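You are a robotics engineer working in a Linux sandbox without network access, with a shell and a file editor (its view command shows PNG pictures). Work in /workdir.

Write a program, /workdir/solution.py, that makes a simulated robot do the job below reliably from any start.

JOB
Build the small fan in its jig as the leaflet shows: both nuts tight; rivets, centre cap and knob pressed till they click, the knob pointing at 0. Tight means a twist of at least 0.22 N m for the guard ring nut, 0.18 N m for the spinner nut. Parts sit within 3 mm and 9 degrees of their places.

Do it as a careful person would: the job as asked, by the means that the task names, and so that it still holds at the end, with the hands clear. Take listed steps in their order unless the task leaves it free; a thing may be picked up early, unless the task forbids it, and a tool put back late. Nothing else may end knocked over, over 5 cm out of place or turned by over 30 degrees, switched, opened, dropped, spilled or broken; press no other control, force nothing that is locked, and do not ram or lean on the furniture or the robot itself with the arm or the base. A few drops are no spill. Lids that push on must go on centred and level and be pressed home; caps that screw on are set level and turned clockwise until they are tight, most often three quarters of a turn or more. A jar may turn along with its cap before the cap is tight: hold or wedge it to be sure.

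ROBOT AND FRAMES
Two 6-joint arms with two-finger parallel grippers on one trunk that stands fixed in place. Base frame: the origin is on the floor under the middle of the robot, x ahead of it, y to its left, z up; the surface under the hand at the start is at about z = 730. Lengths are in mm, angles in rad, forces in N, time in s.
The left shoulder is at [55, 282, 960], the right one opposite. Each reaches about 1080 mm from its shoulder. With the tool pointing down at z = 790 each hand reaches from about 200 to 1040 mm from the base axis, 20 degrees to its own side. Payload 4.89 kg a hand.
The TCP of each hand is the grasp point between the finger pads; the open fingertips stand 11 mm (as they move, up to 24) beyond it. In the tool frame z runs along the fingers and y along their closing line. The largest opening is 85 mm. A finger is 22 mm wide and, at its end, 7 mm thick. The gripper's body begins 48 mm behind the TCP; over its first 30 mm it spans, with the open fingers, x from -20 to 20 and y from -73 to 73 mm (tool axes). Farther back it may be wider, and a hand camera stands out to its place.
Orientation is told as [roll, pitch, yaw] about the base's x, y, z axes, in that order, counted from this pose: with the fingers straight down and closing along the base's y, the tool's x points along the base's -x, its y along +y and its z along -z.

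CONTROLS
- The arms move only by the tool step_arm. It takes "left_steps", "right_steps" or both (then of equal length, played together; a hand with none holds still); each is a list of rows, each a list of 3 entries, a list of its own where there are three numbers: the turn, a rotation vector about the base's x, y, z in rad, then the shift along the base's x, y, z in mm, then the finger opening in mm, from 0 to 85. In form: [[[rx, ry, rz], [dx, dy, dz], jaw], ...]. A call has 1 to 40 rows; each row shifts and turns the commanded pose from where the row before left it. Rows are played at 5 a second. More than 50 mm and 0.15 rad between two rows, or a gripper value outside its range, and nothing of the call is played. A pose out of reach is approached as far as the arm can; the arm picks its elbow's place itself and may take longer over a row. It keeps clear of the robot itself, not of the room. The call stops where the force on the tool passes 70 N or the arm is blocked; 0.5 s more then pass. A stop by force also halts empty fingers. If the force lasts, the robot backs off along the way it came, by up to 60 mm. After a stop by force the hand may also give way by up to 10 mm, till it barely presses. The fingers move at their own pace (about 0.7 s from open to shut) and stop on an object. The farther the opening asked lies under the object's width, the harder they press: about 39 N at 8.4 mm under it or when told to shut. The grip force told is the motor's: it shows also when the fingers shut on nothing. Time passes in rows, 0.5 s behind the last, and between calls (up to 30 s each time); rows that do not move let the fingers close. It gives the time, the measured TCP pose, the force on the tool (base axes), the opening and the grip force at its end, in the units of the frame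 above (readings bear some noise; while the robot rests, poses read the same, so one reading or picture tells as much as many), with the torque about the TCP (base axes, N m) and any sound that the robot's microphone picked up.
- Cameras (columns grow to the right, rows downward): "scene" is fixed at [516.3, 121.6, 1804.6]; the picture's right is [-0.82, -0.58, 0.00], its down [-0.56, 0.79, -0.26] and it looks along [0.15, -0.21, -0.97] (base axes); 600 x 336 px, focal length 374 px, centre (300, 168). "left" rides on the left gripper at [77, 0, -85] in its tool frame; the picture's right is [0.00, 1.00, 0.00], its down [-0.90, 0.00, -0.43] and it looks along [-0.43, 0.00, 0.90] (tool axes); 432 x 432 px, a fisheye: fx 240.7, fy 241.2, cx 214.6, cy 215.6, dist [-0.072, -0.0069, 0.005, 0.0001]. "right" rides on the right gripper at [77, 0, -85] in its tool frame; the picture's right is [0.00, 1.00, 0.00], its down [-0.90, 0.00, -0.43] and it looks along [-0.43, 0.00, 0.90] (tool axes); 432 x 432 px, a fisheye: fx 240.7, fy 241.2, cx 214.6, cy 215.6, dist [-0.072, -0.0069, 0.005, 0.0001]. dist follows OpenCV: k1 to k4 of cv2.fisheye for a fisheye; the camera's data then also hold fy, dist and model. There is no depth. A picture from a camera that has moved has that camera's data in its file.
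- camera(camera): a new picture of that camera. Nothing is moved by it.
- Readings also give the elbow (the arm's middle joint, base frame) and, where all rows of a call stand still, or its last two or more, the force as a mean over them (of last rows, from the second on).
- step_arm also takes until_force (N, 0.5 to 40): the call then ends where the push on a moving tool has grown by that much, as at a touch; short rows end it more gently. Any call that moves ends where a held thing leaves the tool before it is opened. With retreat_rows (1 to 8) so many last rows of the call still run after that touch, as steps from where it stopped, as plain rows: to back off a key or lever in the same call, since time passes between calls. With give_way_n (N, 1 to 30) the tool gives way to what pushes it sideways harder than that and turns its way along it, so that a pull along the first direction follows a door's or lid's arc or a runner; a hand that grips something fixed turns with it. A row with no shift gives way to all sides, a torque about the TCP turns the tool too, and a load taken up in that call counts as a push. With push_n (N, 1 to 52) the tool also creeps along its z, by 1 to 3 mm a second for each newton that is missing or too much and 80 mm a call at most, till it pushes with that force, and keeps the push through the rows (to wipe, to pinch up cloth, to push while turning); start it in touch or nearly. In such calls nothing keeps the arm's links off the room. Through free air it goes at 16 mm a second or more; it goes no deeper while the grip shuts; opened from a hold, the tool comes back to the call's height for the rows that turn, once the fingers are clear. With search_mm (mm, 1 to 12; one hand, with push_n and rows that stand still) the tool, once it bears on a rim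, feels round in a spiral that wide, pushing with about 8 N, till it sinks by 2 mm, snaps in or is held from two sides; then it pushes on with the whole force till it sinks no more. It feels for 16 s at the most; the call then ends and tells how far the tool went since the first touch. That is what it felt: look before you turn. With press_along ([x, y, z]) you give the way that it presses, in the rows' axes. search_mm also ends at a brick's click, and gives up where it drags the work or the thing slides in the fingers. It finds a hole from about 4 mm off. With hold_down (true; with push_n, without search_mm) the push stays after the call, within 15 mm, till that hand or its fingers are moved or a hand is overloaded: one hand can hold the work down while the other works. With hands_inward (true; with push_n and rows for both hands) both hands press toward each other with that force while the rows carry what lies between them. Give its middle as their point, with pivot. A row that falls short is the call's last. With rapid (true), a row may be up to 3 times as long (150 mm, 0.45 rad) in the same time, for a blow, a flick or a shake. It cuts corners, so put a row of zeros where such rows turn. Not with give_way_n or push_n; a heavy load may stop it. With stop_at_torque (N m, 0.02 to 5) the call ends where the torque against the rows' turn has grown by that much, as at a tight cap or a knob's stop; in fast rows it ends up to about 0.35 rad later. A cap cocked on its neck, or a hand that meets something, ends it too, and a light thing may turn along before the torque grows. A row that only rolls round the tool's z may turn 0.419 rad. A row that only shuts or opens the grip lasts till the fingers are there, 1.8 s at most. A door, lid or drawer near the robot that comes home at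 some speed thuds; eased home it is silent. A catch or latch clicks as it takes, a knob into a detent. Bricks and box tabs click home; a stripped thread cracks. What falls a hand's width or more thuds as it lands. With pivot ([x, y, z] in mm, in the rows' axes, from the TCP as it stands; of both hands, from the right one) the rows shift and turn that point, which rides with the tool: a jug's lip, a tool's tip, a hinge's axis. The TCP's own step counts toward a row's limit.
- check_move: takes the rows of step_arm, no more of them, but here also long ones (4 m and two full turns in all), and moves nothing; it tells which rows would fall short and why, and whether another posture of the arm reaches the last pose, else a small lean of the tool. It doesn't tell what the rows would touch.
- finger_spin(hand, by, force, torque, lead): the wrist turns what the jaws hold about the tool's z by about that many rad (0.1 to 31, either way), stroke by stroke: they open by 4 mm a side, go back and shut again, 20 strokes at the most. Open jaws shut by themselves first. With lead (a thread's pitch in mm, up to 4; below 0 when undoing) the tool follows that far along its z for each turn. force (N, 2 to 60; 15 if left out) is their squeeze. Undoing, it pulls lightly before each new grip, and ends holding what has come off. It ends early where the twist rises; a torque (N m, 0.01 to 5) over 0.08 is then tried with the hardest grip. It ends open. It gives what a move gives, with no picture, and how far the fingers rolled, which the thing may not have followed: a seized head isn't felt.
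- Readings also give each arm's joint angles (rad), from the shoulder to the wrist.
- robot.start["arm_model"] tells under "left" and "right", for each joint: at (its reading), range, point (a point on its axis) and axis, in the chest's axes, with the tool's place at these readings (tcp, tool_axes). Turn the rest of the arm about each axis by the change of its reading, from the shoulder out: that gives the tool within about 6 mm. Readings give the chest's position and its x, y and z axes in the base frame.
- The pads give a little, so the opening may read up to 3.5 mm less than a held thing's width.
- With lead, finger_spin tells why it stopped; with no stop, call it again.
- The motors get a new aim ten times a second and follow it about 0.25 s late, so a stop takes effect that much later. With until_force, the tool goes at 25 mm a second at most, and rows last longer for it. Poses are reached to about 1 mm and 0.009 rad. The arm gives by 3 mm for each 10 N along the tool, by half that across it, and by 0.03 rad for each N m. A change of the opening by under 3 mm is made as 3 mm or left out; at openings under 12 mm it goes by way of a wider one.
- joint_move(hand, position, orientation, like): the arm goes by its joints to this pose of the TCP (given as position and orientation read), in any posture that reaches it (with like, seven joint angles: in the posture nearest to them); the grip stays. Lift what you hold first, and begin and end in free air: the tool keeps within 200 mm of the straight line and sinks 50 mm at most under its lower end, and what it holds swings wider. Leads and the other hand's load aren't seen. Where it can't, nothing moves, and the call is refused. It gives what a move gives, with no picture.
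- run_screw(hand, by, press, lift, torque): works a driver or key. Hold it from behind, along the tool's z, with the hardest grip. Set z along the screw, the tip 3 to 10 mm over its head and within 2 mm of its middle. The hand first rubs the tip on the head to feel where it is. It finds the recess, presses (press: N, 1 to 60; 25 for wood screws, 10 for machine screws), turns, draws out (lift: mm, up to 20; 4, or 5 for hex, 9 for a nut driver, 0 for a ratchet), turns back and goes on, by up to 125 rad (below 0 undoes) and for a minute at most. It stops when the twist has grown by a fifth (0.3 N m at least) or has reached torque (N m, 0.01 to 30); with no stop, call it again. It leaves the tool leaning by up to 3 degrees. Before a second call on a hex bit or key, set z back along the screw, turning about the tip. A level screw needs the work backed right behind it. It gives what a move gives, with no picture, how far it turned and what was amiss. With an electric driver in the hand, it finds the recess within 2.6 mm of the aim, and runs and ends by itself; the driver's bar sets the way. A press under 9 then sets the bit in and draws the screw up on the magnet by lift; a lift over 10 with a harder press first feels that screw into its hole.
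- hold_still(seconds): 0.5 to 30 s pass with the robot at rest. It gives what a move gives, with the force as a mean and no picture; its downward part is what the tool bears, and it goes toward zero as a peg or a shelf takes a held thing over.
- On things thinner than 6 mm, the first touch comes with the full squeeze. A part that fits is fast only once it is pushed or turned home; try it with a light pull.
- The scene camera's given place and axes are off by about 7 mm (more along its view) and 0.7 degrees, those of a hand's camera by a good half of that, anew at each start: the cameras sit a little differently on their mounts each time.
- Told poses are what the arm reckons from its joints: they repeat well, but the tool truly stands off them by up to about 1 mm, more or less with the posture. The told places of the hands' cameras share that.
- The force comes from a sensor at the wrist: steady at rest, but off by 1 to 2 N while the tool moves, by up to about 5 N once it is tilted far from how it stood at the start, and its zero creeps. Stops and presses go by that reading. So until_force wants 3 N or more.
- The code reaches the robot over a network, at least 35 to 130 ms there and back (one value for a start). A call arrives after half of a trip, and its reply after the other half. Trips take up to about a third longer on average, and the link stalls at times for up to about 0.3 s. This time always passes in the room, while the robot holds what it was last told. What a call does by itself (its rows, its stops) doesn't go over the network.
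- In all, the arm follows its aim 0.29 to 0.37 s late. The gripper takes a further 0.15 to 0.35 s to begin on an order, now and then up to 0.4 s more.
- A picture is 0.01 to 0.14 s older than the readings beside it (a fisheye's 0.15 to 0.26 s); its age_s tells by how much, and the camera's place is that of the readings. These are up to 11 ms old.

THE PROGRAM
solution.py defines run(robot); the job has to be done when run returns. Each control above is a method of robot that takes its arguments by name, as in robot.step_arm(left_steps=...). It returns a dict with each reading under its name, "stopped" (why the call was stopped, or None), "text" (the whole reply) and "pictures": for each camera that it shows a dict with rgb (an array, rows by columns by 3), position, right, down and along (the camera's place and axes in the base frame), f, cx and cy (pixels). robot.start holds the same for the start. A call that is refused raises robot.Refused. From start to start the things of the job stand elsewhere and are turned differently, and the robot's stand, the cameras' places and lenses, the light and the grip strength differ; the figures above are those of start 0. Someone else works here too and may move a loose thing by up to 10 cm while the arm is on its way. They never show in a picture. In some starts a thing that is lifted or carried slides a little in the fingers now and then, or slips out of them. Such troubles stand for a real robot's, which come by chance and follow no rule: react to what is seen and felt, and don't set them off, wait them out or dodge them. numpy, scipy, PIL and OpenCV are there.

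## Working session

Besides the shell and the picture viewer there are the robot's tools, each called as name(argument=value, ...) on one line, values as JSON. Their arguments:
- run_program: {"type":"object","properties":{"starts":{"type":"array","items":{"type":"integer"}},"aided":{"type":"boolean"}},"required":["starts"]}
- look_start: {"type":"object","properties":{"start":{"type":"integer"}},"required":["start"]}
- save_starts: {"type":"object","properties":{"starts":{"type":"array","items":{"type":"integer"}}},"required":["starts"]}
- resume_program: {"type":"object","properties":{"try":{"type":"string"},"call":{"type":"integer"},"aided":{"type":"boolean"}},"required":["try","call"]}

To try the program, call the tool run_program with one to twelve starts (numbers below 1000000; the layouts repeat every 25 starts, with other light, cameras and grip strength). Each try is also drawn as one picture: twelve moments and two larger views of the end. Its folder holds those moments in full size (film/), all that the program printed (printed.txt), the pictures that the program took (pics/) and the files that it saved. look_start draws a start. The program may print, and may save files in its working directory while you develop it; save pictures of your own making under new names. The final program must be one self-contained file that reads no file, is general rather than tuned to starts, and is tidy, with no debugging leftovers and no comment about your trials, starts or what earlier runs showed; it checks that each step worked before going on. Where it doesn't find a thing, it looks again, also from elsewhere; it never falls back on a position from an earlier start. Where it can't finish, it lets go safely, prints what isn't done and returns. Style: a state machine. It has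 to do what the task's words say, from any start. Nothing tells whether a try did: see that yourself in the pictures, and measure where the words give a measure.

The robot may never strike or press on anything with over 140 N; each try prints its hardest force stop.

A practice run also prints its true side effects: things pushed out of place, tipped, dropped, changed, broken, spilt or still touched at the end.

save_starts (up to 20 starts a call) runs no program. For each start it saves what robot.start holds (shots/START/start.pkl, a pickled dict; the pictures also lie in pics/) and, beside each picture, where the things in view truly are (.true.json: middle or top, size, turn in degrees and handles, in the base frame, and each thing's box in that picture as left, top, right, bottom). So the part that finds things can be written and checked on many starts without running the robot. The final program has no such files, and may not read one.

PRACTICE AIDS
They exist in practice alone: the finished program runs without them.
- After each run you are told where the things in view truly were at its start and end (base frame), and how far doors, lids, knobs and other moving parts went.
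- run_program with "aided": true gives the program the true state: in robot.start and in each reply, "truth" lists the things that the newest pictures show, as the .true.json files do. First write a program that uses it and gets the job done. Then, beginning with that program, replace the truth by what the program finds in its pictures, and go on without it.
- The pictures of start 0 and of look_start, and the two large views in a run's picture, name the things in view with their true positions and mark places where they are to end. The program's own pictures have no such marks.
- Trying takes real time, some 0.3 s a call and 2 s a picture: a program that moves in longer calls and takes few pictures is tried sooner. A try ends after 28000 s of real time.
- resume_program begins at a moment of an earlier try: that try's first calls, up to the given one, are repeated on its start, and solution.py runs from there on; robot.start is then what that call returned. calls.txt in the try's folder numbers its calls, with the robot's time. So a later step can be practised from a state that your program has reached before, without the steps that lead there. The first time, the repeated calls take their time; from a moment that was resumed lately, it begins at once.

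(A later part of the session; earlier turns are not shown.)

```bash
cd /workdir && cat src/d_jig.py src/e_parts.py
```

```text
# ---------------------------------------------------------------- the jig

BOARD_TOP, BOARD_X, BOARD_Y = 9.0, (-225.0, 115.0), 400.0
TABLE_FRONT, WALL_Y = -262.0, -600.0
RAISED = 45.0        # a part whose middle is higher than this is on the fan
MOTOR_TOP, MOTOR_RADIUS = 83.0, 43.3
DIAL, DIAL_RADIUS = np.array([-168.0, 0.0, 45.7]), 32.2
POST_ANGLES = np.pi / 4 + np.arange(4) * np.pi / 2
POSTS, POST_TOP = heading(POST_ANGLES) * 121.5, 125.0
RIVET_SEAT, RACK_TOP = 120.0, 23.0
RACK_HOLES = [(x, y) for x in (-149.5, -194.5) for y in (-335.0, -378.0)]
HOLDERS = [(-211.5, -105.5 - 78.0 * k, 17.5) for k in range(3)]
# What is fixed, as boxes (x from, x to, y from, y to, top) and as rings (x, y, inner, outer radius, top).
FIXED_BOXES = np.array([(TABLE_FRONT, 900, -900, 900, 0), (*BOARD_X, -BOARD_Y, BOARD_Y, BOARD_TOP),
                        (-208, -136, -393, -320, RACK_TOP),
                        *((x - 8, x + 15, y - 8, y + 8, 23) for x, y, _ in HOLDERS),
                        (-180, -156, -60, 60, 26), (-14, 14, -60, 60, 28),
                        (170, 900, -900, 900, 110), (230, 900, -900, 900, 300)])
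FIXED_RINGS = np.array([(0, 0, 0, 46, MOTOR_TOP + 1), (0, 0, 28, 33, 89), (0, 0, 0, 12, 99), (0, 0, 0, 8, 116),
                        (0, 0, 0, 3, 130), (-60, 0, 0, 22, 50), (-100, 0, 0, 36, 48), (-135, 0, 0, 42, 46),
                        (-168, 0, 0, 44, 46), (-168, 0, 0, 3, 58),
                        *((x, y, 0, 10, POST_TOP) for x, y, _ in POSTS)])


def spanned(*circles):
    """Points on level circles, each given as x, y, radius and height."""
    return np.vstack([heading(np.arange(12) * np.pi / 6) * radius + [x, y, z] for x, y, radius, z in circles])


FAN_BASE = spanned((-168, 0, 43, 9), (-168, 0, 43, 46), (-60, 0, 22, 50))
MOTOR, SHAFT = spanned((0, 0, 46, 9), (0, 0, 46, 84)), spanned((0, 0, 12, 87), (0, 0, 12, 99), (0, 0, 3, 130))
POST_BODIES = [spanned((x, y, 10, 9), (x, y, 10, POST_TOP)) for x, y, _ in POSTS]


def on_board(x, y):
    return (x > BOARD_X[0]) & (x < BOARD_X[1]) & (np.abs(y) < BOARD_Y)


def dial_shape(eye):
    return [circle("green", np.zeros(3), DIAL_RADIUS, 48)]


def jig_shape(eye):
    holes = [circle("dark", post + UP * POST_TOP, 4.9, 12) for post in POSTS]
    return [circle("grey", UP * MOTOR_TOP, MOTOR_RADIUS, 48), circle("green", DIAL, DIAL_RADIUS, 48), *holes]


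def spot_jig(view, table):
    """The jig's pose from one picture: a green dial in a white base, and the motor's face beside it."""
    middle = view.eye + [110, 0, 0]
    (green, grey), seen, points = view.plan(pose([*middle[:2], table + DIAL[2]]), 330, 3.0, ("lime", "grey"))
    pale = np.clip(grey + 0.45, 0, 0.3) / 0.3 * seen
    leafy = np.clip(green / 0.15, 0, 1) * seen
    score = disc_mean(leafy, 9) * disc_mean(pale * (1 - leafy), 14, 11.5)
    best = (0.0, None)
    for cell in peaks(score, 15, 0.15):
        dial, _ = fit([view], dial_shape, pose(points[cell]), [10, 10, 1, 0.01, 0.01, 0.01], (6, 4, 3, 2), search=5)
        guesses = [pose(dial[:3, 3], yaw=yaw) @ pose(-DIAL) for yaw in np.arange(-0.6, 0.61, 0.02)]
        for guess in sorted(guesses, key=lambda T: -view.best_offset(T, jig_shape(None), 2)[1])[:5]:
            T, share = fit([view], jig_shape, guess, [10, 10, 8, 0.01, 0.01, 0.05], (5, 4, 3, 2), search=3)
            best = max(best, (share, T), key=lambda item: item[0])
    return best[1] if best[0] > 0.45 else None


def calibrate(views_by_hand, jig):
    """Each camera's true seat on its hand, and the jig's pose, from pictures taken at different turns."""
    edges = joined(jig_shape(None))
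    views = [(k, view) for k, group in enumerate(views_by_hand) for view in group]
    mount_sigma, jitter_sigma = [5, 5, 5, 0.01, 0.01, 0.01], [0.2, 0.2, 0.2, 0.0005, 0.0005, 0.0005]
    hands = len(views_by_hand)
    sigma = np.r_[[20, 20, 10, 1e-4, 1e-4, 0.05], mount_sigma * hands, jitter_sigma * len(views)]
    x = np.zeros(len(sigma))

    def cameras(x):
        steps = x[6:].reshape(-1, 6)
        return [nudged(view.told, steps[k] + steps[hands + n]) for n, (k, view) in enumerate(views)]

    for number, reach in enumerate((5, 4, 3, 2, 1.5)):
        T, sought = nudged(jig, x[:6]), []
        for n, ((_, view), camera) in enumerate(zip(views, cameras(x))):
            view.place(camera)
            offset = view.best_offset(T, edges, 18)[0] if number == 0 else 0.0
            for edge in edges:
                found, across, good, _ = view.seek(T, edge, reach, offset)
                sought.append((n, edge.points[good], found[good], across[good]))

        def misses(x):
            T, placed = nudged(jig, x[:6]), cameras(x)
            return np.concatenate([np.sum((views[n][1].project(apply(T, points), placed[n]) - found) * across, 1)
                                   for n, points, found, across in sought])

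        x = solve(misses, sigma, x, 6.0 if number == 0 else 0.3 * reach)
    borne_out = np.sum(np.abs(misses(x)) < 0.7) / (len(views) * sum(len(edge.points) for edge in edges))
    T = nudged(jig, x[:6])
    return x[6:6 + 6 * hands].reshape(-1, 6), level(T, T[2, 3]), borne_out


# ---------------------------------------------------------------- the parts

# tool: the tool's pose in the part's frame.  builds: whether the grasp serves to build the part in, and
# not just to move it.  short: how far above its seat the part may be let go.
Grasp = namedtuple("Grasp", "cost tool width builds short", defaults=(True, 0.0))
# Where fingers can close on a part in any attitude: the point between them and their closing line.
Nip = namedtuple("Nip", "cost point across width")


def pinch(point, yaw, lean, width, side=0.0):
    """The tool's pose with the point on the line of its fingertips, that far to the camera's side."""
    return tool_pose(point, yaw, lean) @ pose([-side, 0, -fingertip(width)])


class Part:
    """A round part that is held by its sides.  Its frame lies in the middle of its underside."""

    folds = 0            # it looks the same after each of so many turns; 0 for any turn
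    grip_yaws = (0.0,)   # the turns of the tool with which it is gripped, but for those of its folds
    most_lean = 0.3      # how far the tool may lean as it is built in
    offset = np.zeros(3)  # from half its height to the middle of its bulk
    give = (8, 8, 0.6, 0.02, 0.02, 0.3)  # how far it may lie from a guess
    viewing = 150.0      # how far the camera keeps from it for a close look
    hollow = 0.0         # the radius of the round hole in its underside
    play = 0.06          # how far it may turn about the tool's axis as the fingers shut
    side_tilt = np.pi / 2    # its tilt when it rests on its side
    fallen_colour = None     # the feature that sets it off wherever it may fall, if that is not its colour

    def __init__(self, name, colour, radius, height, width, lowest):
        self.name, self.colour, self.radius, self.height = name, colour, radius, height
        self.width, self.lowest = width, lowest
        self.middle, self.sole = UP * height / 2 + self.offset, radius - 0.5
        self.tint = (self.fallen_colour or colour) + "ness"

    def outline(self, eye):
        return drum(self.colour, self.radius - 0.2, 0, self.height, eye) + self.crown(self.radius - 0.3, eye)

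    def crown(self, radius, eye):
        """The stretch of its top's rim, or from below its underside's, that is seen against its own side."""
        rim = circle("any", UP * self.height, radius, 36) if eye[2] > 0 else circle("any", 0, self.sole, 36)
        return [subset(rim, (np.sum(rim.outward * unit(eye - rim.points), 1) > 0.12)
                       & (abs(eye[2] - self.height / 2) > self.height))]

    def marks(self, eye):
        """The edges that tell how it is turned."""
        return []

    def shape(self, eye):
        return self.outline(eye) + self.marks(eye)

    def underside_marks(self):
        return [circle("dark", 0, self.hollow, int(20 + self.hollow))] if self.hollow else []

    def any_outline(self, eye):
        """The outline from any side and against any background."""
        return [edge._replace(feature=self.fallen_colour) if self.fallen_colour and edge.feature == self.colour
                else edge for edge in self.outline(eye)]

    def any_side(self, eye):
        """With it, the marks that tell its top from its underside."""
        steep = unit(eye - self.middle)[2]
        marks = self.marks(eye) if steep > 0.4 else self.underside_marks() if steep < -0.4 else []
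        return self.any_outline(eye) + marks

    def pattern(self, mean):
        """How much a spot looks like it; mean(feature, inner, outer, z) is that of a ring around the spot."""
        return mean("greenness", 0, 21, self.height) - mean("greenness", 29, 34, self.height / 2)

    def plane(self):
        """The height at which the pattern is looked for."""
        return self.height

    def body(self):
        """Points that span it."""
        rim = heading(np.arange(12) * np.pi / 6) * self.radius
        return np.vstack([rim, rim + UP * self.height])

    def solids(self):
        """Sets of points that span what cannot be seen through, the largest first."""
        return [self.body()]

    def heart(self):
        """The middle of its largest patch of colour."""
        return self.middle

    def skin(self):
        """Points all over it."""
        rim = heading(np.arange(36) * np.pi / 18) * self.width / 2
        return np.vstack([rim + UP * z for z in np.linspace(0, self.height, 4)])

    def stack(self, P):
        """The room that it takes, as upright rings."""
        centre = apply(P, self.middle)
        radius = self.radius + self.height / 2 * np.sin(tilt_of(P))
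        return [(*centre[:2], 0, radius, apply(P, self.body())[:, 2].max())]

    def turns(self, P):
        count = self.folds or 24
        return [P @ pose(yaw=2 * np.pi * k / count) for k in range(count)]

    def attitudes(self, count=160, yaws=(0.0,)):
        """Rotations spread over all the ways in which it may come to rest after a fall."""
        return [Rotation.from_euler("zyz", [yaw, tilt, 2.4 * k]).as_matrix()
                for k, tilt in enumerate(np.arccos(np.linspace(1, -1, count))) for yaw in yaws]

    def grasps(self, P):
        return [Grasp(abs(lean) + 0.3 * min(1.0, abs(lean) / self.most_lean),
                      pinch(UP * (self.lowest + (11 - abs(20 * lean)) * np.sin(abs(lean))), yaw, lean, self.width,
                            20 * lean), self.width, abs(lean) <= self.most_lean)
                for lean in (0.0, 0.02, 0.045, 0.1, -0.1, 0.2, -0.2, 0.3, -0.3) for yaw in self.grip_yaws]

    def nips(self):
        lines = heading(np.arange(12) * np.pi / 6)
        return ([Nip(0.0, self.middle, line, self.width) for line in heading(np.arange(12) * np.pi / 12)]
                + [Nip(0.5, self.middle + line * (self.width / 2 - 6), UP, self.height) for line in lines])

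    def lies(self):
        """The ways to let go of it on the board, so that it falls upright or stays on its side: cost, and its up."""
        tilts = [(tilt + 0.2, tilt) for tilt in (0.25, 0.5, 0.75, 0.95)] + [(2.5, self.side_tilt)]
        return [(0.0, UP)] + [(cost, way * np.sin(tilt) + UP * np.cos(tilt))
                              for cost, tilt in tilts if tilt for way in heading(np.arange(24) * np.pi / 12)]

    def rests(self, floor, P):
        """The poses in which it may be set down on the floor (a level pose) when it now lies at P."""
        return [floor @ pose(yaw=yaw_of(P))]

    def settled(self, P):
        """How it lies after it has been let go at P."""
        return P

    def guesses(self, cell, spot):
        """How it may lie, seen at the spot: flat, or sloping from the board's edge down to the table."""
        x, y, _ = apply(inverse(cell.jig), spot)
        around = heading(np.arange(180) * np.pi / 90)
        borne = on_board(x + self.radius * around[:, 0], y + self.radius * around[:, 1])
        beyond = self.radius * np.cos(np.pi * borne.mean())
        poses = [cell.in_jig([x, y, floor]) for floor, likely in (
            (BOARD_TOP, beyond < 2.2), (0.0, beyond > self.radius - 3)) if likely]
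        if beyond > 0.3 and borne.any():
            slope = 0.4
            for _ in range(6):
                overhang = self.radius + (beyond - self.height / 2 * np.sin(slope)) / np.cos(slope)
                slope = np.arcsin(min(0.7, BOARD_TOP / overhang))
            middle = pose([x, y, self.radius * np.sin(slope) + self.height / 2 * np.cos(slope)],
                          turn(unit(np.cross(around[borne].sum(0), UP)) * slope))
            poses.append(cell.jig @ middle @ pose(-self.middle))
        return poses


class RingNut(Part):
    most_lean = 0.05
    fallen_colour = "black"

    def outline(self, eye):
        bore = [circle(self.colour, UP * self.height * (eye[2] > 0), 12.6, 32, inward=True)]
        return drum(self.colour, self.radius, 0, self.height, eye, 32) + bore * int(abs(unit(eye)[2]) > 0.3)

    def shape(self, eye):
        return [edge._replace(feature="any") for edge in self.outline(eye)]

    def pattern(self, mean):
        darker = np.clip((mean("light", 14, 19, 14) - mean("light", 0, 9, 14)) / 0.35, 0, 1)
        filled = mean("greyness", 0, 5, 7) * (1 - darker)
        return mean("greyness", 14, 19, 14) - np.maximum(filled, mean("greyness", 27, 32, 7))


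class Hub(Part):
    folds = 3
    grip_yaws = np.arange(8) * np.pi / 12

    def marks(self, eye):
        z = self.height
        slot = polygon("dark", [(19, 5.25, z), (10.3, 5.25, z), (10.3, -5.25, z), (19, -5.25, z)], 2.5, False)
        return repeated(slot, 3) + self.bore(z)

    def underside_marks(self):
        return self.bore(0.0)

    def bore(self, z):
        return repeated([segment("dark", (4.4, -6, z), (4.4, 6, z), (1, 0, 0), 6)], 3)

    def pattern(self, mean):
        return super().pattern(mean) * np.clip((mean("light", 20, 23, 18) - mean("light", 0, 18, 18)) / 0.1, 0, 1)


class Cap(Part):
    hollow = 21.3

    def outline(self, eye):
        return drum("green", 24.3, 0, self.height - 2.0, eye) + self.crown(23.0, eye)

    def pattern(self, mean):
        holes = mean("light", 19, 22, 16) - mean("light", 0, 18, 16)
        return super().pattern(mean) * np.clip(2 - holes / 0.05, 0, 1)


class Spinner(Part):
    most_lean = 0.05
    hollow = 2.5
    side_tilt = 1.85

    def outline(self, eye):
        return (beside(drum("grey", self.radius, 0, 2.5, eye), eye, 16.0, 2.5, self.height)
                + beside(drum("grey", 15.7, 2.5, self.height, eye, 36), eye, self.radius + 0.5, 0, 2.5)
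                + self.crown(13.6, eye) * int(eye[2] > 0))

    def any_outline(self, eye):
        rim = circle("any", UP * 19.5, 15.3, 36)
        sight = rim.points - eye
        before_flange = np.linalg.norm(rim.points + sight * 17 / abs(sight[:, 2:]) - UP * 2.5, axis=1) < 19
        return self.outline(eye) + [subset(rim, before_flange & (np.sum(rim.outward * sight, 1) > 0))]

    def pattern(self, mean):
< truncated 64 characters >("light", 27, 32, 3)) / 0.2, 0, 1)
        solid = np.minimum(mean("greyness", 0, 8, 14), mean("greyness", 15, 19, 3))
        return whiteness * solid - mean("greyness", 27, 32, 3)

    def plane(self):
        return 8.0

    def body(self):
        rim = heading(np.arange(12) * np.pi / 6)
        return np.vstack([rim * self.radius, rim * self.width / 2 + UP * self.height])

    def skin(self):
        return np.vstack([super().skin(), heading(np.arange(36) * np.pi / 18) * self.radius + UP * 1.5])

    def nips(self):
        return [Nip(cost, UP * z, line, width) for cost, z, width in ((0.0, 13.0, self.width), (0.3, 2.0, 42.0))
                for line in heading(np.arange(12) * np.pi / 12)]


class Knob(Part):
    folds = 1
    grip_yaws = (np.arange(8) + 0.5) * np.pi / 4
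    hollow = 3.0
    play = 0.01
    fallen_colour = "black"

    def outline(self, eye):
        return drum("grey", 15.0, 0, self.height - 1.5, eye, 40) + self.crown(13.6, eye)

    def marks(self, eye):
        return polygon("light", [(-1.3, -4.3, self.height), (13, 0, self.height), (-1.3, 4.3, self.height)], 1.5)

    def pattern(self, mean):
        return mean("greyness", 0, 12, 16) - mean("greyness", 19, 24, 8)


class Guard(Part):
    """The basket and the grille: each has a rim with four tabs."""

    folds = 4
    grip_yaws = np.arange(6) * np.pi / 12
    viewing = 240.0
    give = (16, 16, 3, 0.03, 0.03, 0.3)
    tab_reach, hole_circle = 132.0, 120.6
    fallen_colour = "grey"

    def tabs(self):
        return heading(POST_ANGLES) * self.hole_circle

    def body(self):
        rings = [heading(np.arange(24) * np.pi / 12) * radius + UP * z for radius, z in self.underside]
        return np.vstack([*rings, heading(POST_ANGLES) * self.tab_reach + UP * self.tab_floor])

    def solids(self):
        rim = [[heading(angle + side) * radius + UP * z for side in (0, np.pi / 12) for radius in (107, 110)
                for z in (self.underside[-1][1], self.profile[-1][2])] for angle in np.arange(24) * np.pi / 12]
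        return [spanned((0, 0, *self.profile[0][1:])), *np.array(rim),
                *(spanned((x, y, self.tab_radius, self.tab_top)) for x, y, _ in self.tabs())]

    def heart(self):
        return UP * self.profile[0][2]

    def any_outline(self, eye):
        return self.outline(eye)

    def stack(self, P):
        base = P[2, 3] + self.radius * np.sin(tilt_of(P))
        return ([(*P[:2, 3], inner, outer, base + top) for inner, outer, top in self.profile]
                + [(*tab[:2], 0, self.tab_radius, base + self.tab_top) for tab in apply(P, self.tabs())])

    def border(self, eye):
        """The edges that stay in sight when more is built on it."""
        return self.rim(eye) + self.tab_edges()

    def tab_outlines(self, colour, half, z):
        corners = [(self.radius + 3, -half, z), (self.tab_reach, -half, z), (self.tab_reach, half, z),
                   (self.radius + 3, half, z)]
        edges = [*polygon(colour, corners, 5, False),
                 circle("any", np.array([self.hole_circle, 0, self.tab_floor]), 3.3, 8, inward=True)]
        R = turn(UP * np.pi / 4)
        return repeated([Edge(edge.feature, *(part @ R.T for part in edge[1:])) for edge in edges], 4)

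    def attitudes(self):
        return super().attitudes(400)[:100]

    def nips(self):
        return []

    def guesses(self, cell, spot):
        return [pose([*spot[:2], cell.jig[2, 3] + BOARD_TOP])]


class Basket(Guard):
    play = 0.01
    tab_floor, tab_top, tab_radius = 44.0, 50.0, 18.0
    underside = ((43, 0), (80, 10), (110, 33))
    profile = ((0, 46, 3), (46, 58, 6), (58, 68, 9), (68, 77, 12), (77, 85, 16), (85, 92, 21), (92, 98, 27),
               (98, 110, 45))

    def outline(self, eye):
        return self.rim(eye) + [circle("any", UP * 3, 13.0, 20, inward=True), circle("grey", UP * 3, 43.0, 24)]

    def rim(self, eye):
        rim = circle("grey", UP * 45, self.radius, 60)
        return [subset(rim, np.sum(rim.outward * (eye - rim.points), 1) < 0)]

    def tab_edges(self):
        return self.tab_outlines("grey", 13.0, 47.0)

    def marks(self, eye):
        return self.tab_edges() + repeated([circle("any", np.array([30.5, 0, 3]), 3.0, 6, inward=True)], 4)

    def pattern(self, mean):
        return mean("greyness", 17, 40, 3) - np.maximum(mean("greyness", 0, 8, 2), mean("greyness", 70, 100, 15))

    def plane(self):
        return 3.0

    def grasps(self, P):
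        return [Grasp(abs(lean) + abs(angle), pinch(heading(angle) * 108 + UP * 35, angle + flip, lean, 3.0), 3.0)
                for lean in (0.0, 0.15, -0.15) for angle in (0.0, np.pi / 12, -np.pi / 12)
                for flip in (np.pi / 2, -np.pi / 2)]


class Grille(Guard):
    tab_floor, tab_top, tab_radius = 3.0, 3.0, 14.0
    underside = ((110, 0),)
    profile = ((0, 21, 43), (21, 80, 26), (80, 97, 21), (97, 104, 15), (104, 110, 9))

    def outline(self, eye):
        return self.rim(eye) + [circle("any", UP * self.height, 20.0, 24)]

    def rim(self, eye):
        return drum("green", self.radius, 0, 8.5, eye, 72)

    def tab_edges(self):
        return self.tab_outlines("green", 8.8, 2.0)

    def marks(self, eye):
        return self.tab_edges()

    def pattern(self, mean):
        return 1.5 * (mean("greenness", 104, 110, 6) - mean("greenness", 115, 121, 6))

    def plane(self):
        return 6.0


class Blade(Part):
    """Its frame lies under the middle of its foot, with x along the rib."""

    folds = 1
    offset = np.array([53.0, 0.0, -2.5])
    viewing = 140.0
    play = 0.01
    side_tilt = None
    across, normal = np.array([0.0, 0.96, 0.28]), np.array([0.0, -0.28, 0.96])     # of its plate

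    def plate(self):
        half = np.array([28.0, 28.4, 31.3, 31.9, 29.5, 27.4, 26.8, 27.9])
        points = [53, 0, 0] + heading(np.radians(np.arange(-140, 141, 20))) * np.r_[half[:0:-1], half][:, None]
        return points + UP * (4.5 + 0.29 * points[:, 1:2])

    def foot(self, eye):
        """The foot's top with the root of the rib, and those upright edges that stand against the background."""
        z = self.height
        corners = [(4, 1.4, z), (4, 5, z), (-4, 5, z), (-4, -5, z), (4, -5, z), (4, -1.4, z)]
        edges = polygon("any", corners, 1.2, False)
        edges += [segment("any", (5, s * 1.4, z), (14, s * 1.4, z), (0, s, 0), 5) for s in (-1, 1)]
        if eye[0] < -20 and abs(eye[1]) < 15:
            edges += [segment("lime", (-4, s * 5, 3), (-4, s * 5, z), (0, s, 0), 4) for s in (-1, 1)]
        return edges

    def outline(self, eye):
        return self.foot(eye) + polygon("green", self.plate(), 4, False)

    def any_outline(self, eye):
        above = (eye - self.middle) @ self.normal > 0
        rib = (block("any", (8, -1.4, 4.7), (45, 1.4, self.height), eye, 2.0) if above
               else [segment("any", (12, 0, 3.5), (48, 0, 3.5), (0, 1, 0), 18)])
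        foot = block("green", (-4, -5, 0), (4, 5, self.height), eye, 1.5)
        plate = np.vstack([(17, -6, 2.8), self.plate(), (17, 6, 6.2)])
        return rib + foot + polygon("green", plate, 4, False)

    def pattern(self, mean):
        return mean("greenness", 0, 24, 5) - mean("greenness", 35, 40, 5)

    def plane(self):
        return 13.0

    def root(self):
        """Points that span the foot and the root of the rib."""
        return np.array([(x, s * y, z) for x, y in ((-4, 5), (4, 5), (25, 2)) for s in (-1, 1)
                         for z in (0, self.height)])

    def body(self):
        return np.vstack([self.plate(), self.root()])

    def skin(self):
        rim = np.vstack([(17, -6, 2.8), self.plate(), (17, 6, 6.2)])
        plate = [rim + share * (self.middle - rim) for share in (0, 0.15, 0.3, 0.5, 0.75)]
        rib = [(x, 0, z) for x in np.arange(4, 46, 4) for z in (4, 9, self.height)]
        return np.vstack([*plate, (rim[1:] + rim[:-1]) / 2, rib, self.root()[:8]])

    def stack(self, P):
        top = apply(P, self.body())[:, 2].max()
        return [(*apply(P, [x, 0, 8])[:2], 0, radius, top) for x, radius in ((0, 7), (14, 8), (32, 19), (53, 30))]

    def nips(self):
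        sideways = np.array([0.0, 1.0, 0.0])
        return [*(Nip(0.0, np.array([x, 0, 13.5]), sideways, self.width) for x in (17, 23, 32)),
                Nip(0.2, UP * 7.0, sideways, 10.0), Nip(0.5, self.middle + [4, 0, 0], self.across, 59.0),
                *(Nip(0.5, self.middle + (x, 0, 0) + y * self.across, self.normal, 2.0)
                  for x, y in ((18, 0), (12, 16), (12, -16), (0, 19), (0, -19)))]

    def grasps(self, P):
        return [Grasp(abs(lean), pinch([23, 0, self.lowest + 7 * np.sin(abs(lean))], 0, lean, self.width), self.width)
                for lean in (0.0, 0.08, 0.16, 0.24)]

    def attitudes(self):
        return super().attitudes(70, np.arange(20) * np.pi / 10)

    def settled(self, P):
        return P @ pose(axes=turn([0, 0.08, 0]))

    def guesses(self, cell, spot):
        held = [cell.in_jig(place) for place in HOLDERS]
        near = [P for P in held if np.linalg.norm((apply(P, self.middle) - spot)[:2]) < 14]
        loose = pose([*spot[:2], cell.jig[2, 3] + BOARD_TOP + 6.5])
        return near or [loose @ pose(yaw=yaw) @ pose(-self.middle) for yaw in np.arange(0, 2 * np.pi, 0.12)]


class Rivet(Part):
    """Its frame lies at the tip of its shank, with z toward the head."""

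    offset = UP * 5.0
    give = (8, 8, 0.7, 0.04, 0.04, 0.3)
    viewing = 135.0
    play = 0.02

    def outline(self, eye):
        shank = (flanks("black", (2.8, 4.5), (2.8, 12), eye, 1.1) + flanks("black", (1.5, 1.2), (2.8, 4.5), eye, 1.1)
                 + drum("black", 1.3, 0.9, 1.2, eye, 8)[1:2])
        return beside(drum("black", 7.0, 12, 24, eye, 28), eye, 3.2, 0, 12) + beside(shank, eye, 7.6, 11.5, 24.5)

    def pattern(self, mean):
        darker = np.clip((mean("black", 0, 5, 17) - mean("black", 13, 18, 17)) / 0.8, 0, 1)
        return darker * np.clip(2 * mean("greyness", 0, 5, 17), 0, 1)

    def plane(self):
        return 9.0

    def body(self):
        rim = heading(np.arange(8) * np.pi / 4)
        return np.vstack([rim * radius + UP * z for radius, z in ((2, 0), (7, 12), (7, 24))])

    def stack(self, P):
        head, shank = apply(P, [UP * 18, UP * 5])
        lying = np.sin(tilt_of(P))
        return [(*head[:2], 0, 7 + 2 * lying, head[2] + 7), (*shank[:2], 0, 3 + 2 * lying, shank[2] + 5)]

    def guesses(self, cell, spot):
        x, y, z = apply(inverse(cell.jig), spot)
        poses = [P for P in cell.sockets() if np.linalg.norm(apply(P, self.middle) - spot) < 17]
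        if z > RAISED:
            return poses
        belly = np.array([(2.8, 0, 2), (2.8, 0, 6), (2.8, 0, 10), (7, 0, 15), (7, 0, 21),
                          *((0, y, z) for y in (-7, 7) for z in (12, 24))])
        around = apply(cell.jig, [(x + dx, y + dy, 0) for dx in (-5, 5) for dy in (-5, 5)])
        for floor in set(np.round(np.clip(cell.ground(around, ()) - cell.jig[2, 3], 0, RACK_TOP), 1)):
            if floor < RACK_TOP:
                poses.append(self.lying(cell.in_jig([x, y, floor]), np.pi))
            for yaw in np.arange(24) * np.pi / 12:
                for tilt in (1.59, 1.75, 1.9, 2.05, 2.2):
                    P = self.lying(cell.in_jig([x, y, floor], yaw), tilt)
                    if np.all(apply(P, belly)[:, 2] > cell.ground(apply(P, belly), (), -2.5) - 1.0):
                        poses.append(P)
                        break
        return poses

    def lying(self, floor, tilt):
        """The rivet with its head on the floor, its belly (x) down and its shank toward the floor's -x."""
        return floor @ pose(UP * 7 * (np.sin(tilt) - np.cos(tilt)), turn([0, tilt, 0])) @ pose(-self.middle)

    def nips(self):
        return [Nip(0.0, UP * 18.0, line, self.width) for line in heading(np.arange(12) * np.pi / 12)]

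    def lies(self):
        return [(abs(tilt - 1.59), way * np.sin(tilt) + UP * np.cos(tilt))
                for tilt in (0.6, 1.1, 1.59, 2.0) for way in heading(np.arange(24) * np.pi / 12)]

    def rests(self, floor, P):
        tilt = 2.05 if tilt_of(P) > 2.6 else 1.59
        return [self.lying(floor @ pose(yaw=yaw), tilt) for yaw in np.arange(8) * np.pi / 4] + [floor]

    def settled(self, P):
        floor = apply(P, self.middle) - UP * 7 * (np.sin(tilt_of(P)) - np.cos(tilt_of(P)))
        return self.lying(pose(floor, yaw=np.arctan2(P[1, 2], P[0, 2])), 1.59)

    def turns(self, P):
        if 0.5 < tilt_of(P) < 2.6:
            return [P @ pose(yaw=np.arctan2(-P[2, 1], -P[2, 0]))]
        return super().turns(P)

    def grasps(self, P):
        tilt, head = tilt_of(P), self.width
        if tilt <= 0.5:
            leans = ((0, 0), (0, 4), (0, -4), (0.15, 4), (0.3, 6), (0.4, 7), (0.5, 7), (0.6, 7), (-0.3, -6))
            return [Grasp(abs(lean) + 0.02 * abs(side),
                          pinch(UP * (self.lowest + (11 - abs(side)) * np.sin(abs(lean))), 0, lean, head, side),
                          head, True, 2.5) for lean, side in leans]
        if tilt >= 2.6:
            return [Grasp(abs(lean), pinch(UP * (22 - 18 * abs(lean)), yaw, np.pi + lean, head, side), head, False)
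                    for side in (6.5, -6.5) for yaw in (0, np.pi) for lean in (0, 0.1, -0.1)]
        return self.crosswise(tilt)

    def crosswise(self, tilt):
        """Grasps from above on a lying rivet; the one that leaves its head to the other hand serves to build."""
        # Each way: its cost, the gripped place on the axis, the pads' offset from it, their turn, the width.
        ways = [(0.3 + 0.02 * abs(off), 18.0, [off, 0], 0, self.width) for off in (0, -5, 5, 9, 12)]
        ways += [(0.9, 8.0, [off, 0], 0, 5.6) for off in (-8.5, -12)]
        ways += [(0.7 + 0.03 * abs(off), 12.4, [0, off], np.pi / 2, 23.2) for off in (0, 6, -6, 8, -8) if tilt < 1.72]
        ways = [(cost + 2 * abs(skew), z, off, yaw + flip + skew, width)
                for cost, z, off, yaw, width in ways for flip in (0, np.pi) for skew in (0, 0.22, -0.22)]
        leans = ([0, 0, 0], [0.1, 0, 0], [-0.1, 0, 0], [0, 0.1, 0], [0, -0.1, 0])
        return [Grasp(cost + 0.12 * (4.8 - depth) + 3 * np.linalg.norm(lean),
                      pose(UP * z, turn([0, -tilt, 0]) @ turn(lean)) @ pinch([*off, -depth], yaw, 0, width),
                      width, cost == 0 and tilt < 1.72)
                for cost, z, off, yaw, width in [(0, 8.0, [-8.5, 0], np.pi, 5.6), *ways]
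                for depth in (4.8, 2.5) for lean in leans]


BASKET = Basket("basket", "grey", 109.3, 50.0, 3.0, 35.0)
RING_NUT = RingNut("guard ring nut", "grey", 21.2, 14.0, 42.5, 5.0)
HUB = Hub("hub", "green", 24.5, 18.0, 49.0, 6.0)
BLADE = Blade("blade", "green", 30.0, 14.5, 2.8, 9.6)
SPINNER = Spinner("spinner nut", "grey", 21.0, 21.0, 31.0, 7.0)
GRILLE = Grille("grille", "green", 109.3, 43.0, 40.0, 31.0)
RIVET = Rivet("rivet", "black", 7.0, 24.0, 14.0, 16.0)
CAP = Cap("centre cap", "green", 24.5, 16.0, 49.0, 4.0)
KNOB = Knob("knob", "grey", 16.0, 16.0, 29.5, 4.0)
```

```bash
cd /workdir && cat src/f_find.py src/g_cell.py
```

```text
# ---------------------------------------------------------------- finding the parts

# A part that has tumbled may lie any way up, or lean on something.
Found = namedtuple("Found", "part pose trust tumbled", defaults=(False,))
LEAST_TRUST, SURE = 0.4, 2.0


def spots(cell, view, part):
    """The places in the view that look like the part, best first."""
    size, reach = (1.5 if part is RIVET else 2.0 if part.radius < 50 else 3.0), min(part.radius, 40.0)
    names = ("greyness", "greenness", "light", "black")
    centre = [*(view.eye + view.camera[:3, 2] * 120)[:2], cell.jig[2, 3] + BOARD_TOP + part.plane()]
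    half = (0.8 if part is RIVET else 1.0) * (view.eye[2] - centre[2]) + part.radius
    maps, seen, points = view.plan(pose(centre), min(360.0, half), size, names)
    x, y, _ = np.moveaxis(apply(inverse(cell.jig), points), -1, 0)

    def mean(name, inner, outer, _):
        ring = outer / size, inner / size - (inner == 0)
        known = seen & ((x > TABLE_FRONT) | (inner < reach))
        return disc_mean(maps[names.index(name)] * known, *ring) / np.maximum(disc_mean(known, *ring), 0.2)

    in_sight = disc_mean(seen, part.radius / size) > (0.5 if isinstance(part, Guard) else 0.85)
    score = part.pattern(mean) * in_sight * (x > TABLE_FRONT - 12) * (x < 170) * (np.abs(y) < -WALL_Y - 30)
    return [points[k] for k in peaks(score, 1.5 * reach / size, 0.25, 8 if part is RIVET else 4)]


def likeness(view, part, P):
    """How well the colours in and around the part, at that pose, are those of its pattern."""
    def mean(name, inner, outer, z):
        radii = np.sqrt(np.linspace(inner ** 2, outer ** 2, 7)[1::2])
        ring = (radii[:, None, None] * heading(np.arange(30) * np.pi / 15)).reshape(-1, 3)
        centre = part.middle * [1, 1, 0] + UP * z
        points = apply(P, centre) + ring if part is RIVET else apply(P, centre + ring)
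        pixels = view.project(points)
        seen = view.shows(pixels)
        return view.sample(name, pixels[seen]).mean() if seen.any() else 0.0

    return float(np.clip(part.pattern(mean) / 0.55, 0, 1))


def best_turn(views, part, P, span, marks=None):
    """The pose turned about its own axis, by up to the span either way, so that its marks are borne out best."""
    turns = [P @ pose(yaw=yaw) for yaw in np.arange(-span, span, min(0.07, 2.0 / part.radius))]
    return max(turns, key=lambda T: sum(
        view.best_offset(T, joined((marks or part.marks)(apply(inverse(T), view.eye))), 0)[1] for view in views))


def locate(views, part, guesses, search, give=None):
    """The part's pose that the views bear out best, starting from the guesses."""
    def promise(P):
        return sum(view.best_offset(P, joined(part.outline(apply(inverse(P), view.eye))), search, 2.0)[1]
                   for view in views)

    give = give or part.give
    best = Found(part, pose(), 0.0)
    for guess in sorted(guesses, key=promise, reverse=True)[:3]:
        about = pose(apply(guess, part.middle))
        P, share = fit(views, part.outline, guess, give, (5, 4, 3, 2, 1.5), search, about)
        if part.marks(views[0].eye):
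            P = best_turn(views, part, P, np.pi / part.folds)
            P, share = fit(views, part.shape, P, give, (3, 2, 1.5), about=pose(apply(P, part.middle)))
        trust = share * np.mean([likeness(view, part, P) for view in views])
        best = max(best, Found(part, P, trust), key=lambda found: found.trust)
    return best


def best_fit(*fits):
    return max(fits, key=lambda result: result[1])


def fit_turning(views, part, shape, guess, give, span, **options):
    """Like fit, but with a scan of the turns within the span: the few marks of a guard are easily missed."""
    P, share = fit(views, shape, guess, give, **options)
    if not isinstance(part, Guard):
        return P, share
    return best_fit((P, share), fit(views, shape, best_turn(views, part, P, span), give, **options))


def fit_near(views, part, guess, give, search):
    """The part's pose and share, from a fit that starts at the guess or from one that first scans around it."""
    return best_fit(*(fit(views, part.shape, guess, give, (4, 3, 2, 1.5), pixels) for pixels in (0, search)))


def in_hand(view, part, shape, held):
    """How the part sits in the fingers: its pose in the tool frame."""
    pads, give = view.tool @ pose([0, 0, fingertip(view.opening) - 5]), (1.0, 0.5, 0.4, 0.01, 0.012, part.play)
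    P, share = fit_turning([view], part, shape, view.tool @ held, give, 0.15, about=pads)
    return inverse(view.tool) @ P if share > 0.3 else held


def centre_of(found):
    return apply(found.pose, found.part.middle)


def coincide(found, other):
    reach = max(9.0, 0.7 * min(found.part.radius, other.part.radius))
    return np.linalg.norm(centre_of(found) - centre_of(other)) < reach


def distinct(candidates, least):
    """The most trusted of the candidates, such that no two take the same room."""
    kept = []
    for found in sorted(candidates, key=lambda found: -found.trust):
        if found.trust > least and all(np.linalg.norm((centre_of(found) - centre_of(other))[:2])
                                       > 0.7 * (found.part.radius + other.part.radius) for other in kept):
            kept.append(found)
    return kept


def things_in(cell, view, parts):
    """The parts of these kinds that lie loose in the view."""
    return [locate([view], part, part.guesses(cell, spot), 6) for part in parts for spot in spots(cell, view, part)]


# ---------------------------------------------------------------- finding a part that has tumbled

def coloured(view, found):
    """How well the colour is the part's, at those points inside it that the view shows."""
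    part = found.part
    pixels = view.project(apply(found.pose, 0.25 * part.heart() + 0.75 * part.solids()[0]))
    return view.sample(part.tint, pixels[view.shows(pixels)])


def strays(cell, view, part):
    """The places, nearest first, at which the view shows a patch of the part's colour that nothing known explains."""
    view, table = cell.unexplained(view, part), cell.jig[2, 3]
    (colour,), seen, points = view.plan(pose([*view.eye[:2], table + 15]), 280, 2.0, [part.tint])
    x, y, _ = np.moveaxis(apply(inverse(cell.jig), points), -1, 0)
    colour *= seen & (x > TABLE_FRONT) & (x < 170) & (np.abs(y) < -WALL_Y - 30)
    solid = cv2.morphologyEx(colour, cv2.MORPH_OPEN, np.ones((4, 4), np.uint8))
    rays = [np.linspace(view.eye, points[k], 80) for k in peaks(disc_mean(solid, min(part.radius, 24) / 2), 22, 0.3)]
    return [ray[np.argmax(ray[:, 2] < np.maximum(cell.ground(ray, cell.rings()) + 8, table + 16))] for ray in rays]


def blob(cell, views, part, near):
    """The place near that one at which the views agree best on a patch of the part's colour."""
    steps = np.arange(-60, 61, 4.0)
    places = np.stack(np.meshgrid(steps, steps, np.arange(-130, 81, 5.0)), -1).reshape(-1, 3)
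    score = np.exp(-np.sum((places / [120, 120, 400]) ** 2, 1)) * (places[:, 2] > cell.jig[2, 3] - near[2])
    for view in (cell.unexplained(view, part) for view in views):
        radius = min(part.radius, 24) * view.focal[0] / np.linalg.norm(near - view.eye)
        solid = cv2.morphologyEx(view.features[part.tint] * view.free, cv2.MORPH_OPEN, np.ones((5, 5), np.uint8))
        patch = disc_mean(solid, radius)
        score *= 0.05 + map_coordinates(patch, view.project(near + places).T[::-1], order=1)
    return near + places[np.argmax(score)]


def evidence(cell, views, found):
    """The edge points that the views bear out, less those that they do not; sinking in or floating counts against."""
    part, P, total = found.part, found.pose, 0.0
    for view in views:
        for edge in joined(part.any_side(apply(inverse(P), view.eye))):
            pixels, _, good, seen = view.seek(P, edge, 1.5)
            good &= np.linalg.norm(pixels - view.project(apply(P, edge.points)), axis=1) < 1.2
            total += np.sum(good) - np.sum(seen & ~good)
    points = apply(P, part.body())
    sunk = np.max(cell.floor(points) - points[:, 2])
    afloat = np.min(points[:, 2] - cell.ground(points, [ring for other in cell.loose + cell.built
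                                                        if not coincide(found, other)
                                                        for ring in other.part.stack(other.pose)], 3.0))
    return total / len(views) - 6 * max(0.0, sunk - 2.5) - 2 * np.clip(afloat - 2.5, 0, 10)


def locate_tumbled(cell, views, part, spot):
    """The pose of a part that lies with its heart near the spot, any way up."""
    def promise(P):
        return sum(view.best_offset(P, joined(part.any_outline(apply(inverse(P), view.eye))), 16, 4.0)[1]
                   for view in views)

    def refit(shape, P, give, reaches, search=0):
        P, share = fit(views, shape, P, give, reaches, search, pose(apply(P, part.middle)))
        colour = np.concatenate([coloured(view, Found(part, P, share)) for view in views])
        return Found(part, P, share * min(1.0, 1.3 * colour.sum() / max(len(colour), 12)), True)

    guesses = sorted((pose(spot, R) @ pose(-part.heart()) for R in part.attitudes()), key=promise)[-12:]
    rough = sorted((refit(part.any_outline, P, (15, 15, 15, 0.2, 0.2, 0.2), (7, 5, 4, 3), 16) for P in guesses),
                   key=lambda found: found.trust)[-4:]
    flip = pose(part.middle, turn([np.pi, 0, 0])) @ pose(-part.middle)
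    poses = [found.pose for found in rough] + [found.pose @ flip for found in rough if not isinstance(part, Guard)]
    if part.marks(views[0].eye):
        poses = [best_turn(views, part, P, np.pi / part.folds, part.any_side) for P in poses]
    fits = [refit(part.any_side, P, (4, 4, 4, 0.1, 0.1, 0.1), (4, 3, 2, 1.5)) for P in poses]
    return max(fits, key=lambda found: evidence(cell, views, found))


def reconsider(cell, views, usual, spot):
    """The part as it was found in one of its usual poses, unless the views speak for another."""
    part, views = usual.part, [cell.down_to(view, spot[2]) for view in views]
    other = locate_tumbled(cell, views, part, spot)
    if tilt_of(other.pose) < 0.5 and not cell.is_raised(other):
        again = locate(views, part, part.guesses(cell, centre_of(other)), 6)
        usual = max(usual, again, key=lambda found: found.trust)
    alike = (np.linalg.norm(centre_of(usual) - centre_of(other)) < 3.5
             and usual.pose[:3, 2] @ other.pose[:3, 2] > np.cos(0.25))
    better = not alike and evidence(cell, views, other) > evidence(cell, views, usual) + 4
    return other if other.trust > LEAST_TRUST and (better or usual.trust <= LEAST_TRUST) else usual


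# ---------------------------------------------------------------- the work cell

SWEEP = [(-130, 170), (-110, 330), (-130, -170), (-170, -350), (10, -280), (10, 280), (-120, 470), (-120, -470),
         (-200, 70), (-200, -70), (0, 0)]


class Cell:
    """Both hands, the jig's pose and what stands in the way; moves through free air."""

    def __init__(self, robot):
        self.left, self.right = Hand(robot, "left", robot.start), Hand(robot, "right", robot.start)
        self.jig = pose([800.0, -50.0, 730.0])
        self.loose, self.built = [], []
        self.unseen = 170.0      # how high things may stand that are not known
        self.blocked = []        # tool poses on the way to which the fingers met something
        self.daring = 0.0        # how much less room than usual will do for a grasp

    def in_jig(self, position, yaw=0.0):
        return self.jig @ pose(position, yaw=yaw)

    def is_raised(self, found):
        return centre_of(found)[2] - self.jig[2, 3] > RAISED

    def holes(self):
        """The rivets' seats, once the grille is on."""
        return [pose([*tab[:2], self.jig[2, 3] + RIVET_SEAT]) for found in self.built if found.part is GRILLE
                for tab in apply(found.pose, GRILLE.tabs())]

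    def sockets(self):
        """The poses in which a rivet may stand loose."""
        return [self.in_jig([*hole, RACK_TOP - 12]) for hole in RACK_HOLES] + [raised(P, 2.5) for P in self.holes()]

    def hand_for(self, point):
        return self.left if apply(inverse(self.jig), point)[1] > 0 else self.right

    def hands_for(self, found):
        """The hands that may take the part, each with its cost.  A lying rivet goes from the right to the left."""
        y = apply(inverse(self.jig), centre_of(found))[1]
        if found.part is RIVET and tilt_of(found.pose) > 0.5:
            return [(self.right, 0.0)]
        return [(hand, np.interp(-hand.side * y, (0, 1, 400), (0, 0.1, 0.6)))
                for hand, most in ((self.left, 150), (self.right, 420)) if -hand.side * y < most]

    # ---- room

    def rings(self, without=None):
        """The room that the parts take."""
        return [ring for found in self.loose + self.built if found is not without
                for ring in found.part.stack(found.pose)]

    def floor(self, points):
        """The height of the board or the table under each point."""
        return self.jig[2, 3] + BOARD_TOP * on_board(*apply(inverse(self.jig), points).T[:2])

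    def ground(self, points, rings, margin=0.0):
        """The height of whatever stands under each point, or within margin of it."""
        fixed = np.c_[apply(self.jig, FIXED_RINGS[:, :3])[:, :2], FIXED_RINGS[:, 2:] + [0, 0, self.jig[2, 3]]]
        cx, cy, inner, outer, top = np.vstack([fixed, np.reshape(rings, (-1, 5))]).T
        away = np.hypot(points[:, :1] - cx, points[:, 1:2] - cy)
        on_rings = (away < outer + margin) & ((away > inner - margin) | (inner == 0))
        x, y, _ = apply(inverse(self.jig), points).T[..., None]
        near, far, right, left, high = FIXED_BOXES.T
        on_boxes = (x > near - margin) & (x < far + margin) & (y > right - margin) & (y < left + margin)
        return np.maximum((on_rings * top).max(1), (on_boxes * (self.jig[2, 3] + high)).max(1))

    def clearance(self, hand, T, opening, rings, margin, load=(), floor=0.0):
        """How far the hand, with the load's points (tool frame), is above everything and above the floor."""
        points = apply(T, np.vstack([hull(round(opening)), np.reshape(load, (-1, 3))]))
        wrist = hand.reach.solve(T).wrist - UP * 65
        return min(np.min(points[:, 2] - np.maximum(self.ground(points, rings, margin), self.jig[2, 3] + floor)),
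                   np.min(wrist[:, 2] - self.ground(wrist, rings, 60.0)))

    def covers(self, point, margin=0.0):
        """Whether the point lies under or over the basket, once that is built in."""
        return bool(self.built) and np.linalg.norm((point - self.jig[:3, 3])[:2]) < BASKET.radius + margin

    def clearance_below(self, T, opening, found, margin, load=()):
        """Like clearance, for a hand that reaches in under the basket to take that part."""
        points = apply(T, np.vstack([hull(round(opening)), np.reshape(load, (-1, 3))]))
        basket = self.built[0].pose
        covered = self.ground(points, BASKET.stack(basket), 8.0) > basket[2, 3]
        roof = np.interp(np.linalg.norm((points - basket[:3, 3])[:, :2], axis=1) - 8.0, *zip(*BASKET.underside))
        rings = [ring for other in self.loose if other is not found for ring in other.part.stack(other.pose)]
        return min(np.min(points[:, 2] - self.ground(points, rings, margin)),
                   np.min(np.where(covered, basket[2, 3] + roof - 4.0 - points[:, 2], np.inf)))

    def off_wall(self, hand, T):
        """The spare room between the arm and the wall."""
        corners = apply(T, [(97, 0, -85), (0, 73, -48), (0, -73, -48), (0, 50, 12), (0, -50, 12)])
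        y = apply(inverse(self.jig), np.vstack([hand.reach.solve(T).wrist, corners]))[:, 1]
        return min(y[:3].min() - 72, y[3:].min() - 20) - WALL_Y

    def reaches(self, hand, T):
        return min(hand.reach.solve(T)[:3]) > 3 and self.off_wall(hand, T) > 0

    def within_reach(self, hand, T):
        """The pose, shifted level till the arm reaches it."""
        inward = unit((hand.reach.base - T[:3, 3]) * [1, 1, 0])
        for _ in range(100):
            posture = hand.reach.solve(T)
            way = ((posture.stretch < 2) * inward - (posture.room < 0) * inward
                   + (self.off_wall(hand, T) < 0) * self.jig[:3, 1])
            if not way.any():
                break
            T = shifted(T, 3.0 * way)
        return T

    # ---- moves

    def crossing(self, hand, goal):
        """Poses from where the hand is to the goal, turning the way that its last joint allows."""
        start = hand.aim
        normal = np.cross(start[:3, 2], goal[:3, 2])
        swing = unit(normal) * np.arctan2(np.linalg.norm(normal), start[:3, 2] @ goal[:3, 2])
        short = yaw_of((turn(swing) @ start[:3, :3]).T @ goal[:3, :3])
        for twist in (short, short - np.sign(short) * 2 * np.pi):
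            count = int(max(2, distance(start, goal) / 25, np.hypot(twist, np.linalg.norm(swing)) / 0.11)) + 1
            path = [pose(start[:3, 3] + s * (goal - start)[:3, 3], turn(s * swing) @ start[:3, :3])
                    @ pose(yaw=s * twist) for s in np.linspace(0, 1, count + 1)]
            if np.abs(np.diff([hand.reach.solve(T).roll for T in path])).max() < 2.0:
                break
        return path

    def travel(self, hand, goal, load=(), rest=2):
        """Go up as far as is needed, across, and slowly down to the goal."""
        rings, opening = self.rings(), max(hand.width, hand.jaw)
        room = self.clearance(hand, goal, opening, rings, 0.0, load)
        if room < -8.0:
            raise Setback(f"there is no room for the {hand.name} hand")
        path = self.crossing(hand, raised(goal, np.clip(50.0 - room, 0.0, 22.0)))
        floor = max(self.unseen, BOARD_TOP + GRILLE.height - 7.0)
        lifts = np.array([max(0.0, 12.0 - self.clearance(hand, T, opening, rings, 16.0, load, floor)) for T in path])
        heights = np.array([T[2, 3] for T in path])
        needed = maximum_filter(heights + lifts, 3, mode="nearest")
        roof = np.minimum(np.maximum.accumulate(needed), np.maximum.accumulate(needed[::-1])[::-1])
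        rows, last = [], hand.aim
        for T in [self.within_reach(hand, raised(T, lift)) for T, lift in zip(path, roof - heights)]:
            if np.abs(T - last).max() > 1e-3:
                rows += hand.line(T, 40.0, last)
            last = T
        hand.glide(rows + hand.line(goal, 11.0, last), rest)

    def park(self, hand):
        x, y = (470.0, 620.0) if hand is self.left else (520.0, -330.0)
        place = tool_pose([x, self.jig[1, 3] + y, 1060.0])
        if distance(hand.aim, place) > 60:
            self.travel(hand, place, rest=0)

    def take(self, hand):
        """Make room for this hand."""
        self.park(self.right if hand is self.left else self.left)
        return hand

    # ---- looking

    def look(self, hand, target, away, yaw=0.0, lean=-0.3):
        """A picture of the target from that far along the camera's axis, or from as near as is safe."""
        axes, rings = tool_pose([0, 0, 0], yaw, lean)[:3, :3], self.rings()
        for further in np.arange(away, away + 200, 8):
            T = self.within_reach(hand, pose(target - axes @ (CAMERA_PLACE + further * CAMERA_AXIS), axes))
            if self.clearance(hand, T, OPEN, rings, 16.0, floor=self.unseen) > 16:
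                break
        else:
            raise Setback("there is no room to look from")
        self.travel(self.take(hand), T)
        if hand.width < OPEN - 3:
            hand.grip(OPEN)
        return hand.picture()

    def look_twice(self, hand, target, away, lean=-0.3):
        sides = sorted((-0.3 * away, 0.3 * away), key=lambda side: abs(target[1] + side - hand.aim[1, 3]))
        return [self.look(hand, target + [0, side, 0], away, lean=lean) for side in sides]

    def look_aslant(self, hand, target, away):
        """Two pictures of the target from the side: from outside the basket, or over its middle if it lies in it."""
        x, y, _ = self.jig[:3, 3] - target
        inside = self.covers(target) and target[2] > self.jig[2, 3] + MOTOR_TOP
        yaw = np.clip(np.arctan2(-y if inside else y, abs(x)), -1.2, 1.2)
        return [self.look(hand, target, away, yaw + side, 0.0 if inside else 0.3) for side in (-0.5, 0.5)]

    def beside_fan(self, view):
        """The view without the fan and the jig's posts."""
        bodies = [FAN_BASE, np.vstack([MOTOR, SHAFT]), *POST_BODIES]
        if len(self.built) > 1:
            bodies.append(spanned((0, 0, 26, 176), (0, 0, 92, 130), (0, 0, 92, 100)))
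        if len(self.built) > 7:
            bodies += [spanned((0, 0, 112, 136), (0, 0, 112, 120))]
            bodies += [spanned((x, y, 14, 125), (x, y, 14, 145)) for x, y, _ in POSTS]
        return view.past(*(apply(self.jig, body) for body in bodies))

    def solids(self, centres):
        """The bodies of all known things; those of the motor and the guards' middles only with `centres`."""
        bodies = [apply(self.jig, body) for body in (FAN_BASE, SHAFT, *POST_BODIES, *[MOTOR] * centres)]
        return bodies + [apply(found.pose, body) for found in self.loose + self.built
                         for body in found.part.solids()[not centres and isinstance(found.part, Guard):]]

    def unexplained(self, view, part):
        """The view without the known things that might be taken for the part."""
        return view.past(*self.solids(part.tint == "greyness"))

    def down_to(self, view, height):
        """The view without what the known things hide of a place at that height."""
        return view.past(*(np.maximum(body, [-np.inf, -np.inf, height]) for body in self.solids(True)
                           if body[:, 2].max() > height + 12))

    def take_stock(self, view, wanted):
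        """Bring the list of loose parts up to date with the view; wanted tells how many there are of each."""
        def in_plain_sight(found, view):
            ray = unit(centre_of(found) - view.eye)
            return ray[2] < -0.87 and view.shows(view.project(apply(found.pose, found.part.body()))).all()

        tumbled = [found for found in self.loose
                   if found.tumbled and not (in_plain_sight(found, view) and coloured(view, found).mean() < 0.3)]
        view = self.beside_fan(view)
        kept = [found for found in self.loose if not found.tumbled and not in_plain_sight(found, view)]
        ranked = [found for found in distinct(things_in(self, view, wanted) + kept, LEAST_TRUST)
                  if not any(coincide(found, other) for other in tumbled)]
        self.loose = tumbled + [found for k, found in enumerate(ranked) if wanted[found.part] + (found.part is RIVET)
                                > sum(other.part is found.part for other in ranked[:k])]

    def survey(self):
        """Find the jig, and with it the true seats of both cameras."""
        hand, self.unseen = self.take(self.right), 170.0
        for place in ([600, -60, 1040], [680, -60, 1070], [600, 40, 1070], [600, -180, 1070]):
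            self.travel(hand, tool_pose(place))
            jig = spot_jig(hand.picture(), self.jig[2, 3])
            if jig is not None:
                break
        else:
            raise Setback("the jig is not in sight")
        self.jig, self.unseen = level(jig, self.jig[2, 3]), 70.0
        views = []
        for hand in (self.right, self.left):
            self.take(hand)
            views.append([])
            for place, yaw, lean in (([-75, 0, 250], 0, 0), ([-120, 0, 190], 0, 0.5), ([-80, 15, 210], 1.57, 0),
                                     ([-60, 0, 175], 0, -0.3), ([-80, -15, 210], -1.57, 0)):
                self.travel(hand, self.within_reach(hand, tool_pose(apply(self.jig, place), yaw, lean)))
                views[-1].append(hand.picture())
        mounts, jig, borne_out = calibrate(views, self.jig)
        if borne_out < 0.45:
            raise Setback("the pictures of the jig do not agree")
        (self.right.mount, self.left.mount), self.jig = mounts, jig
```

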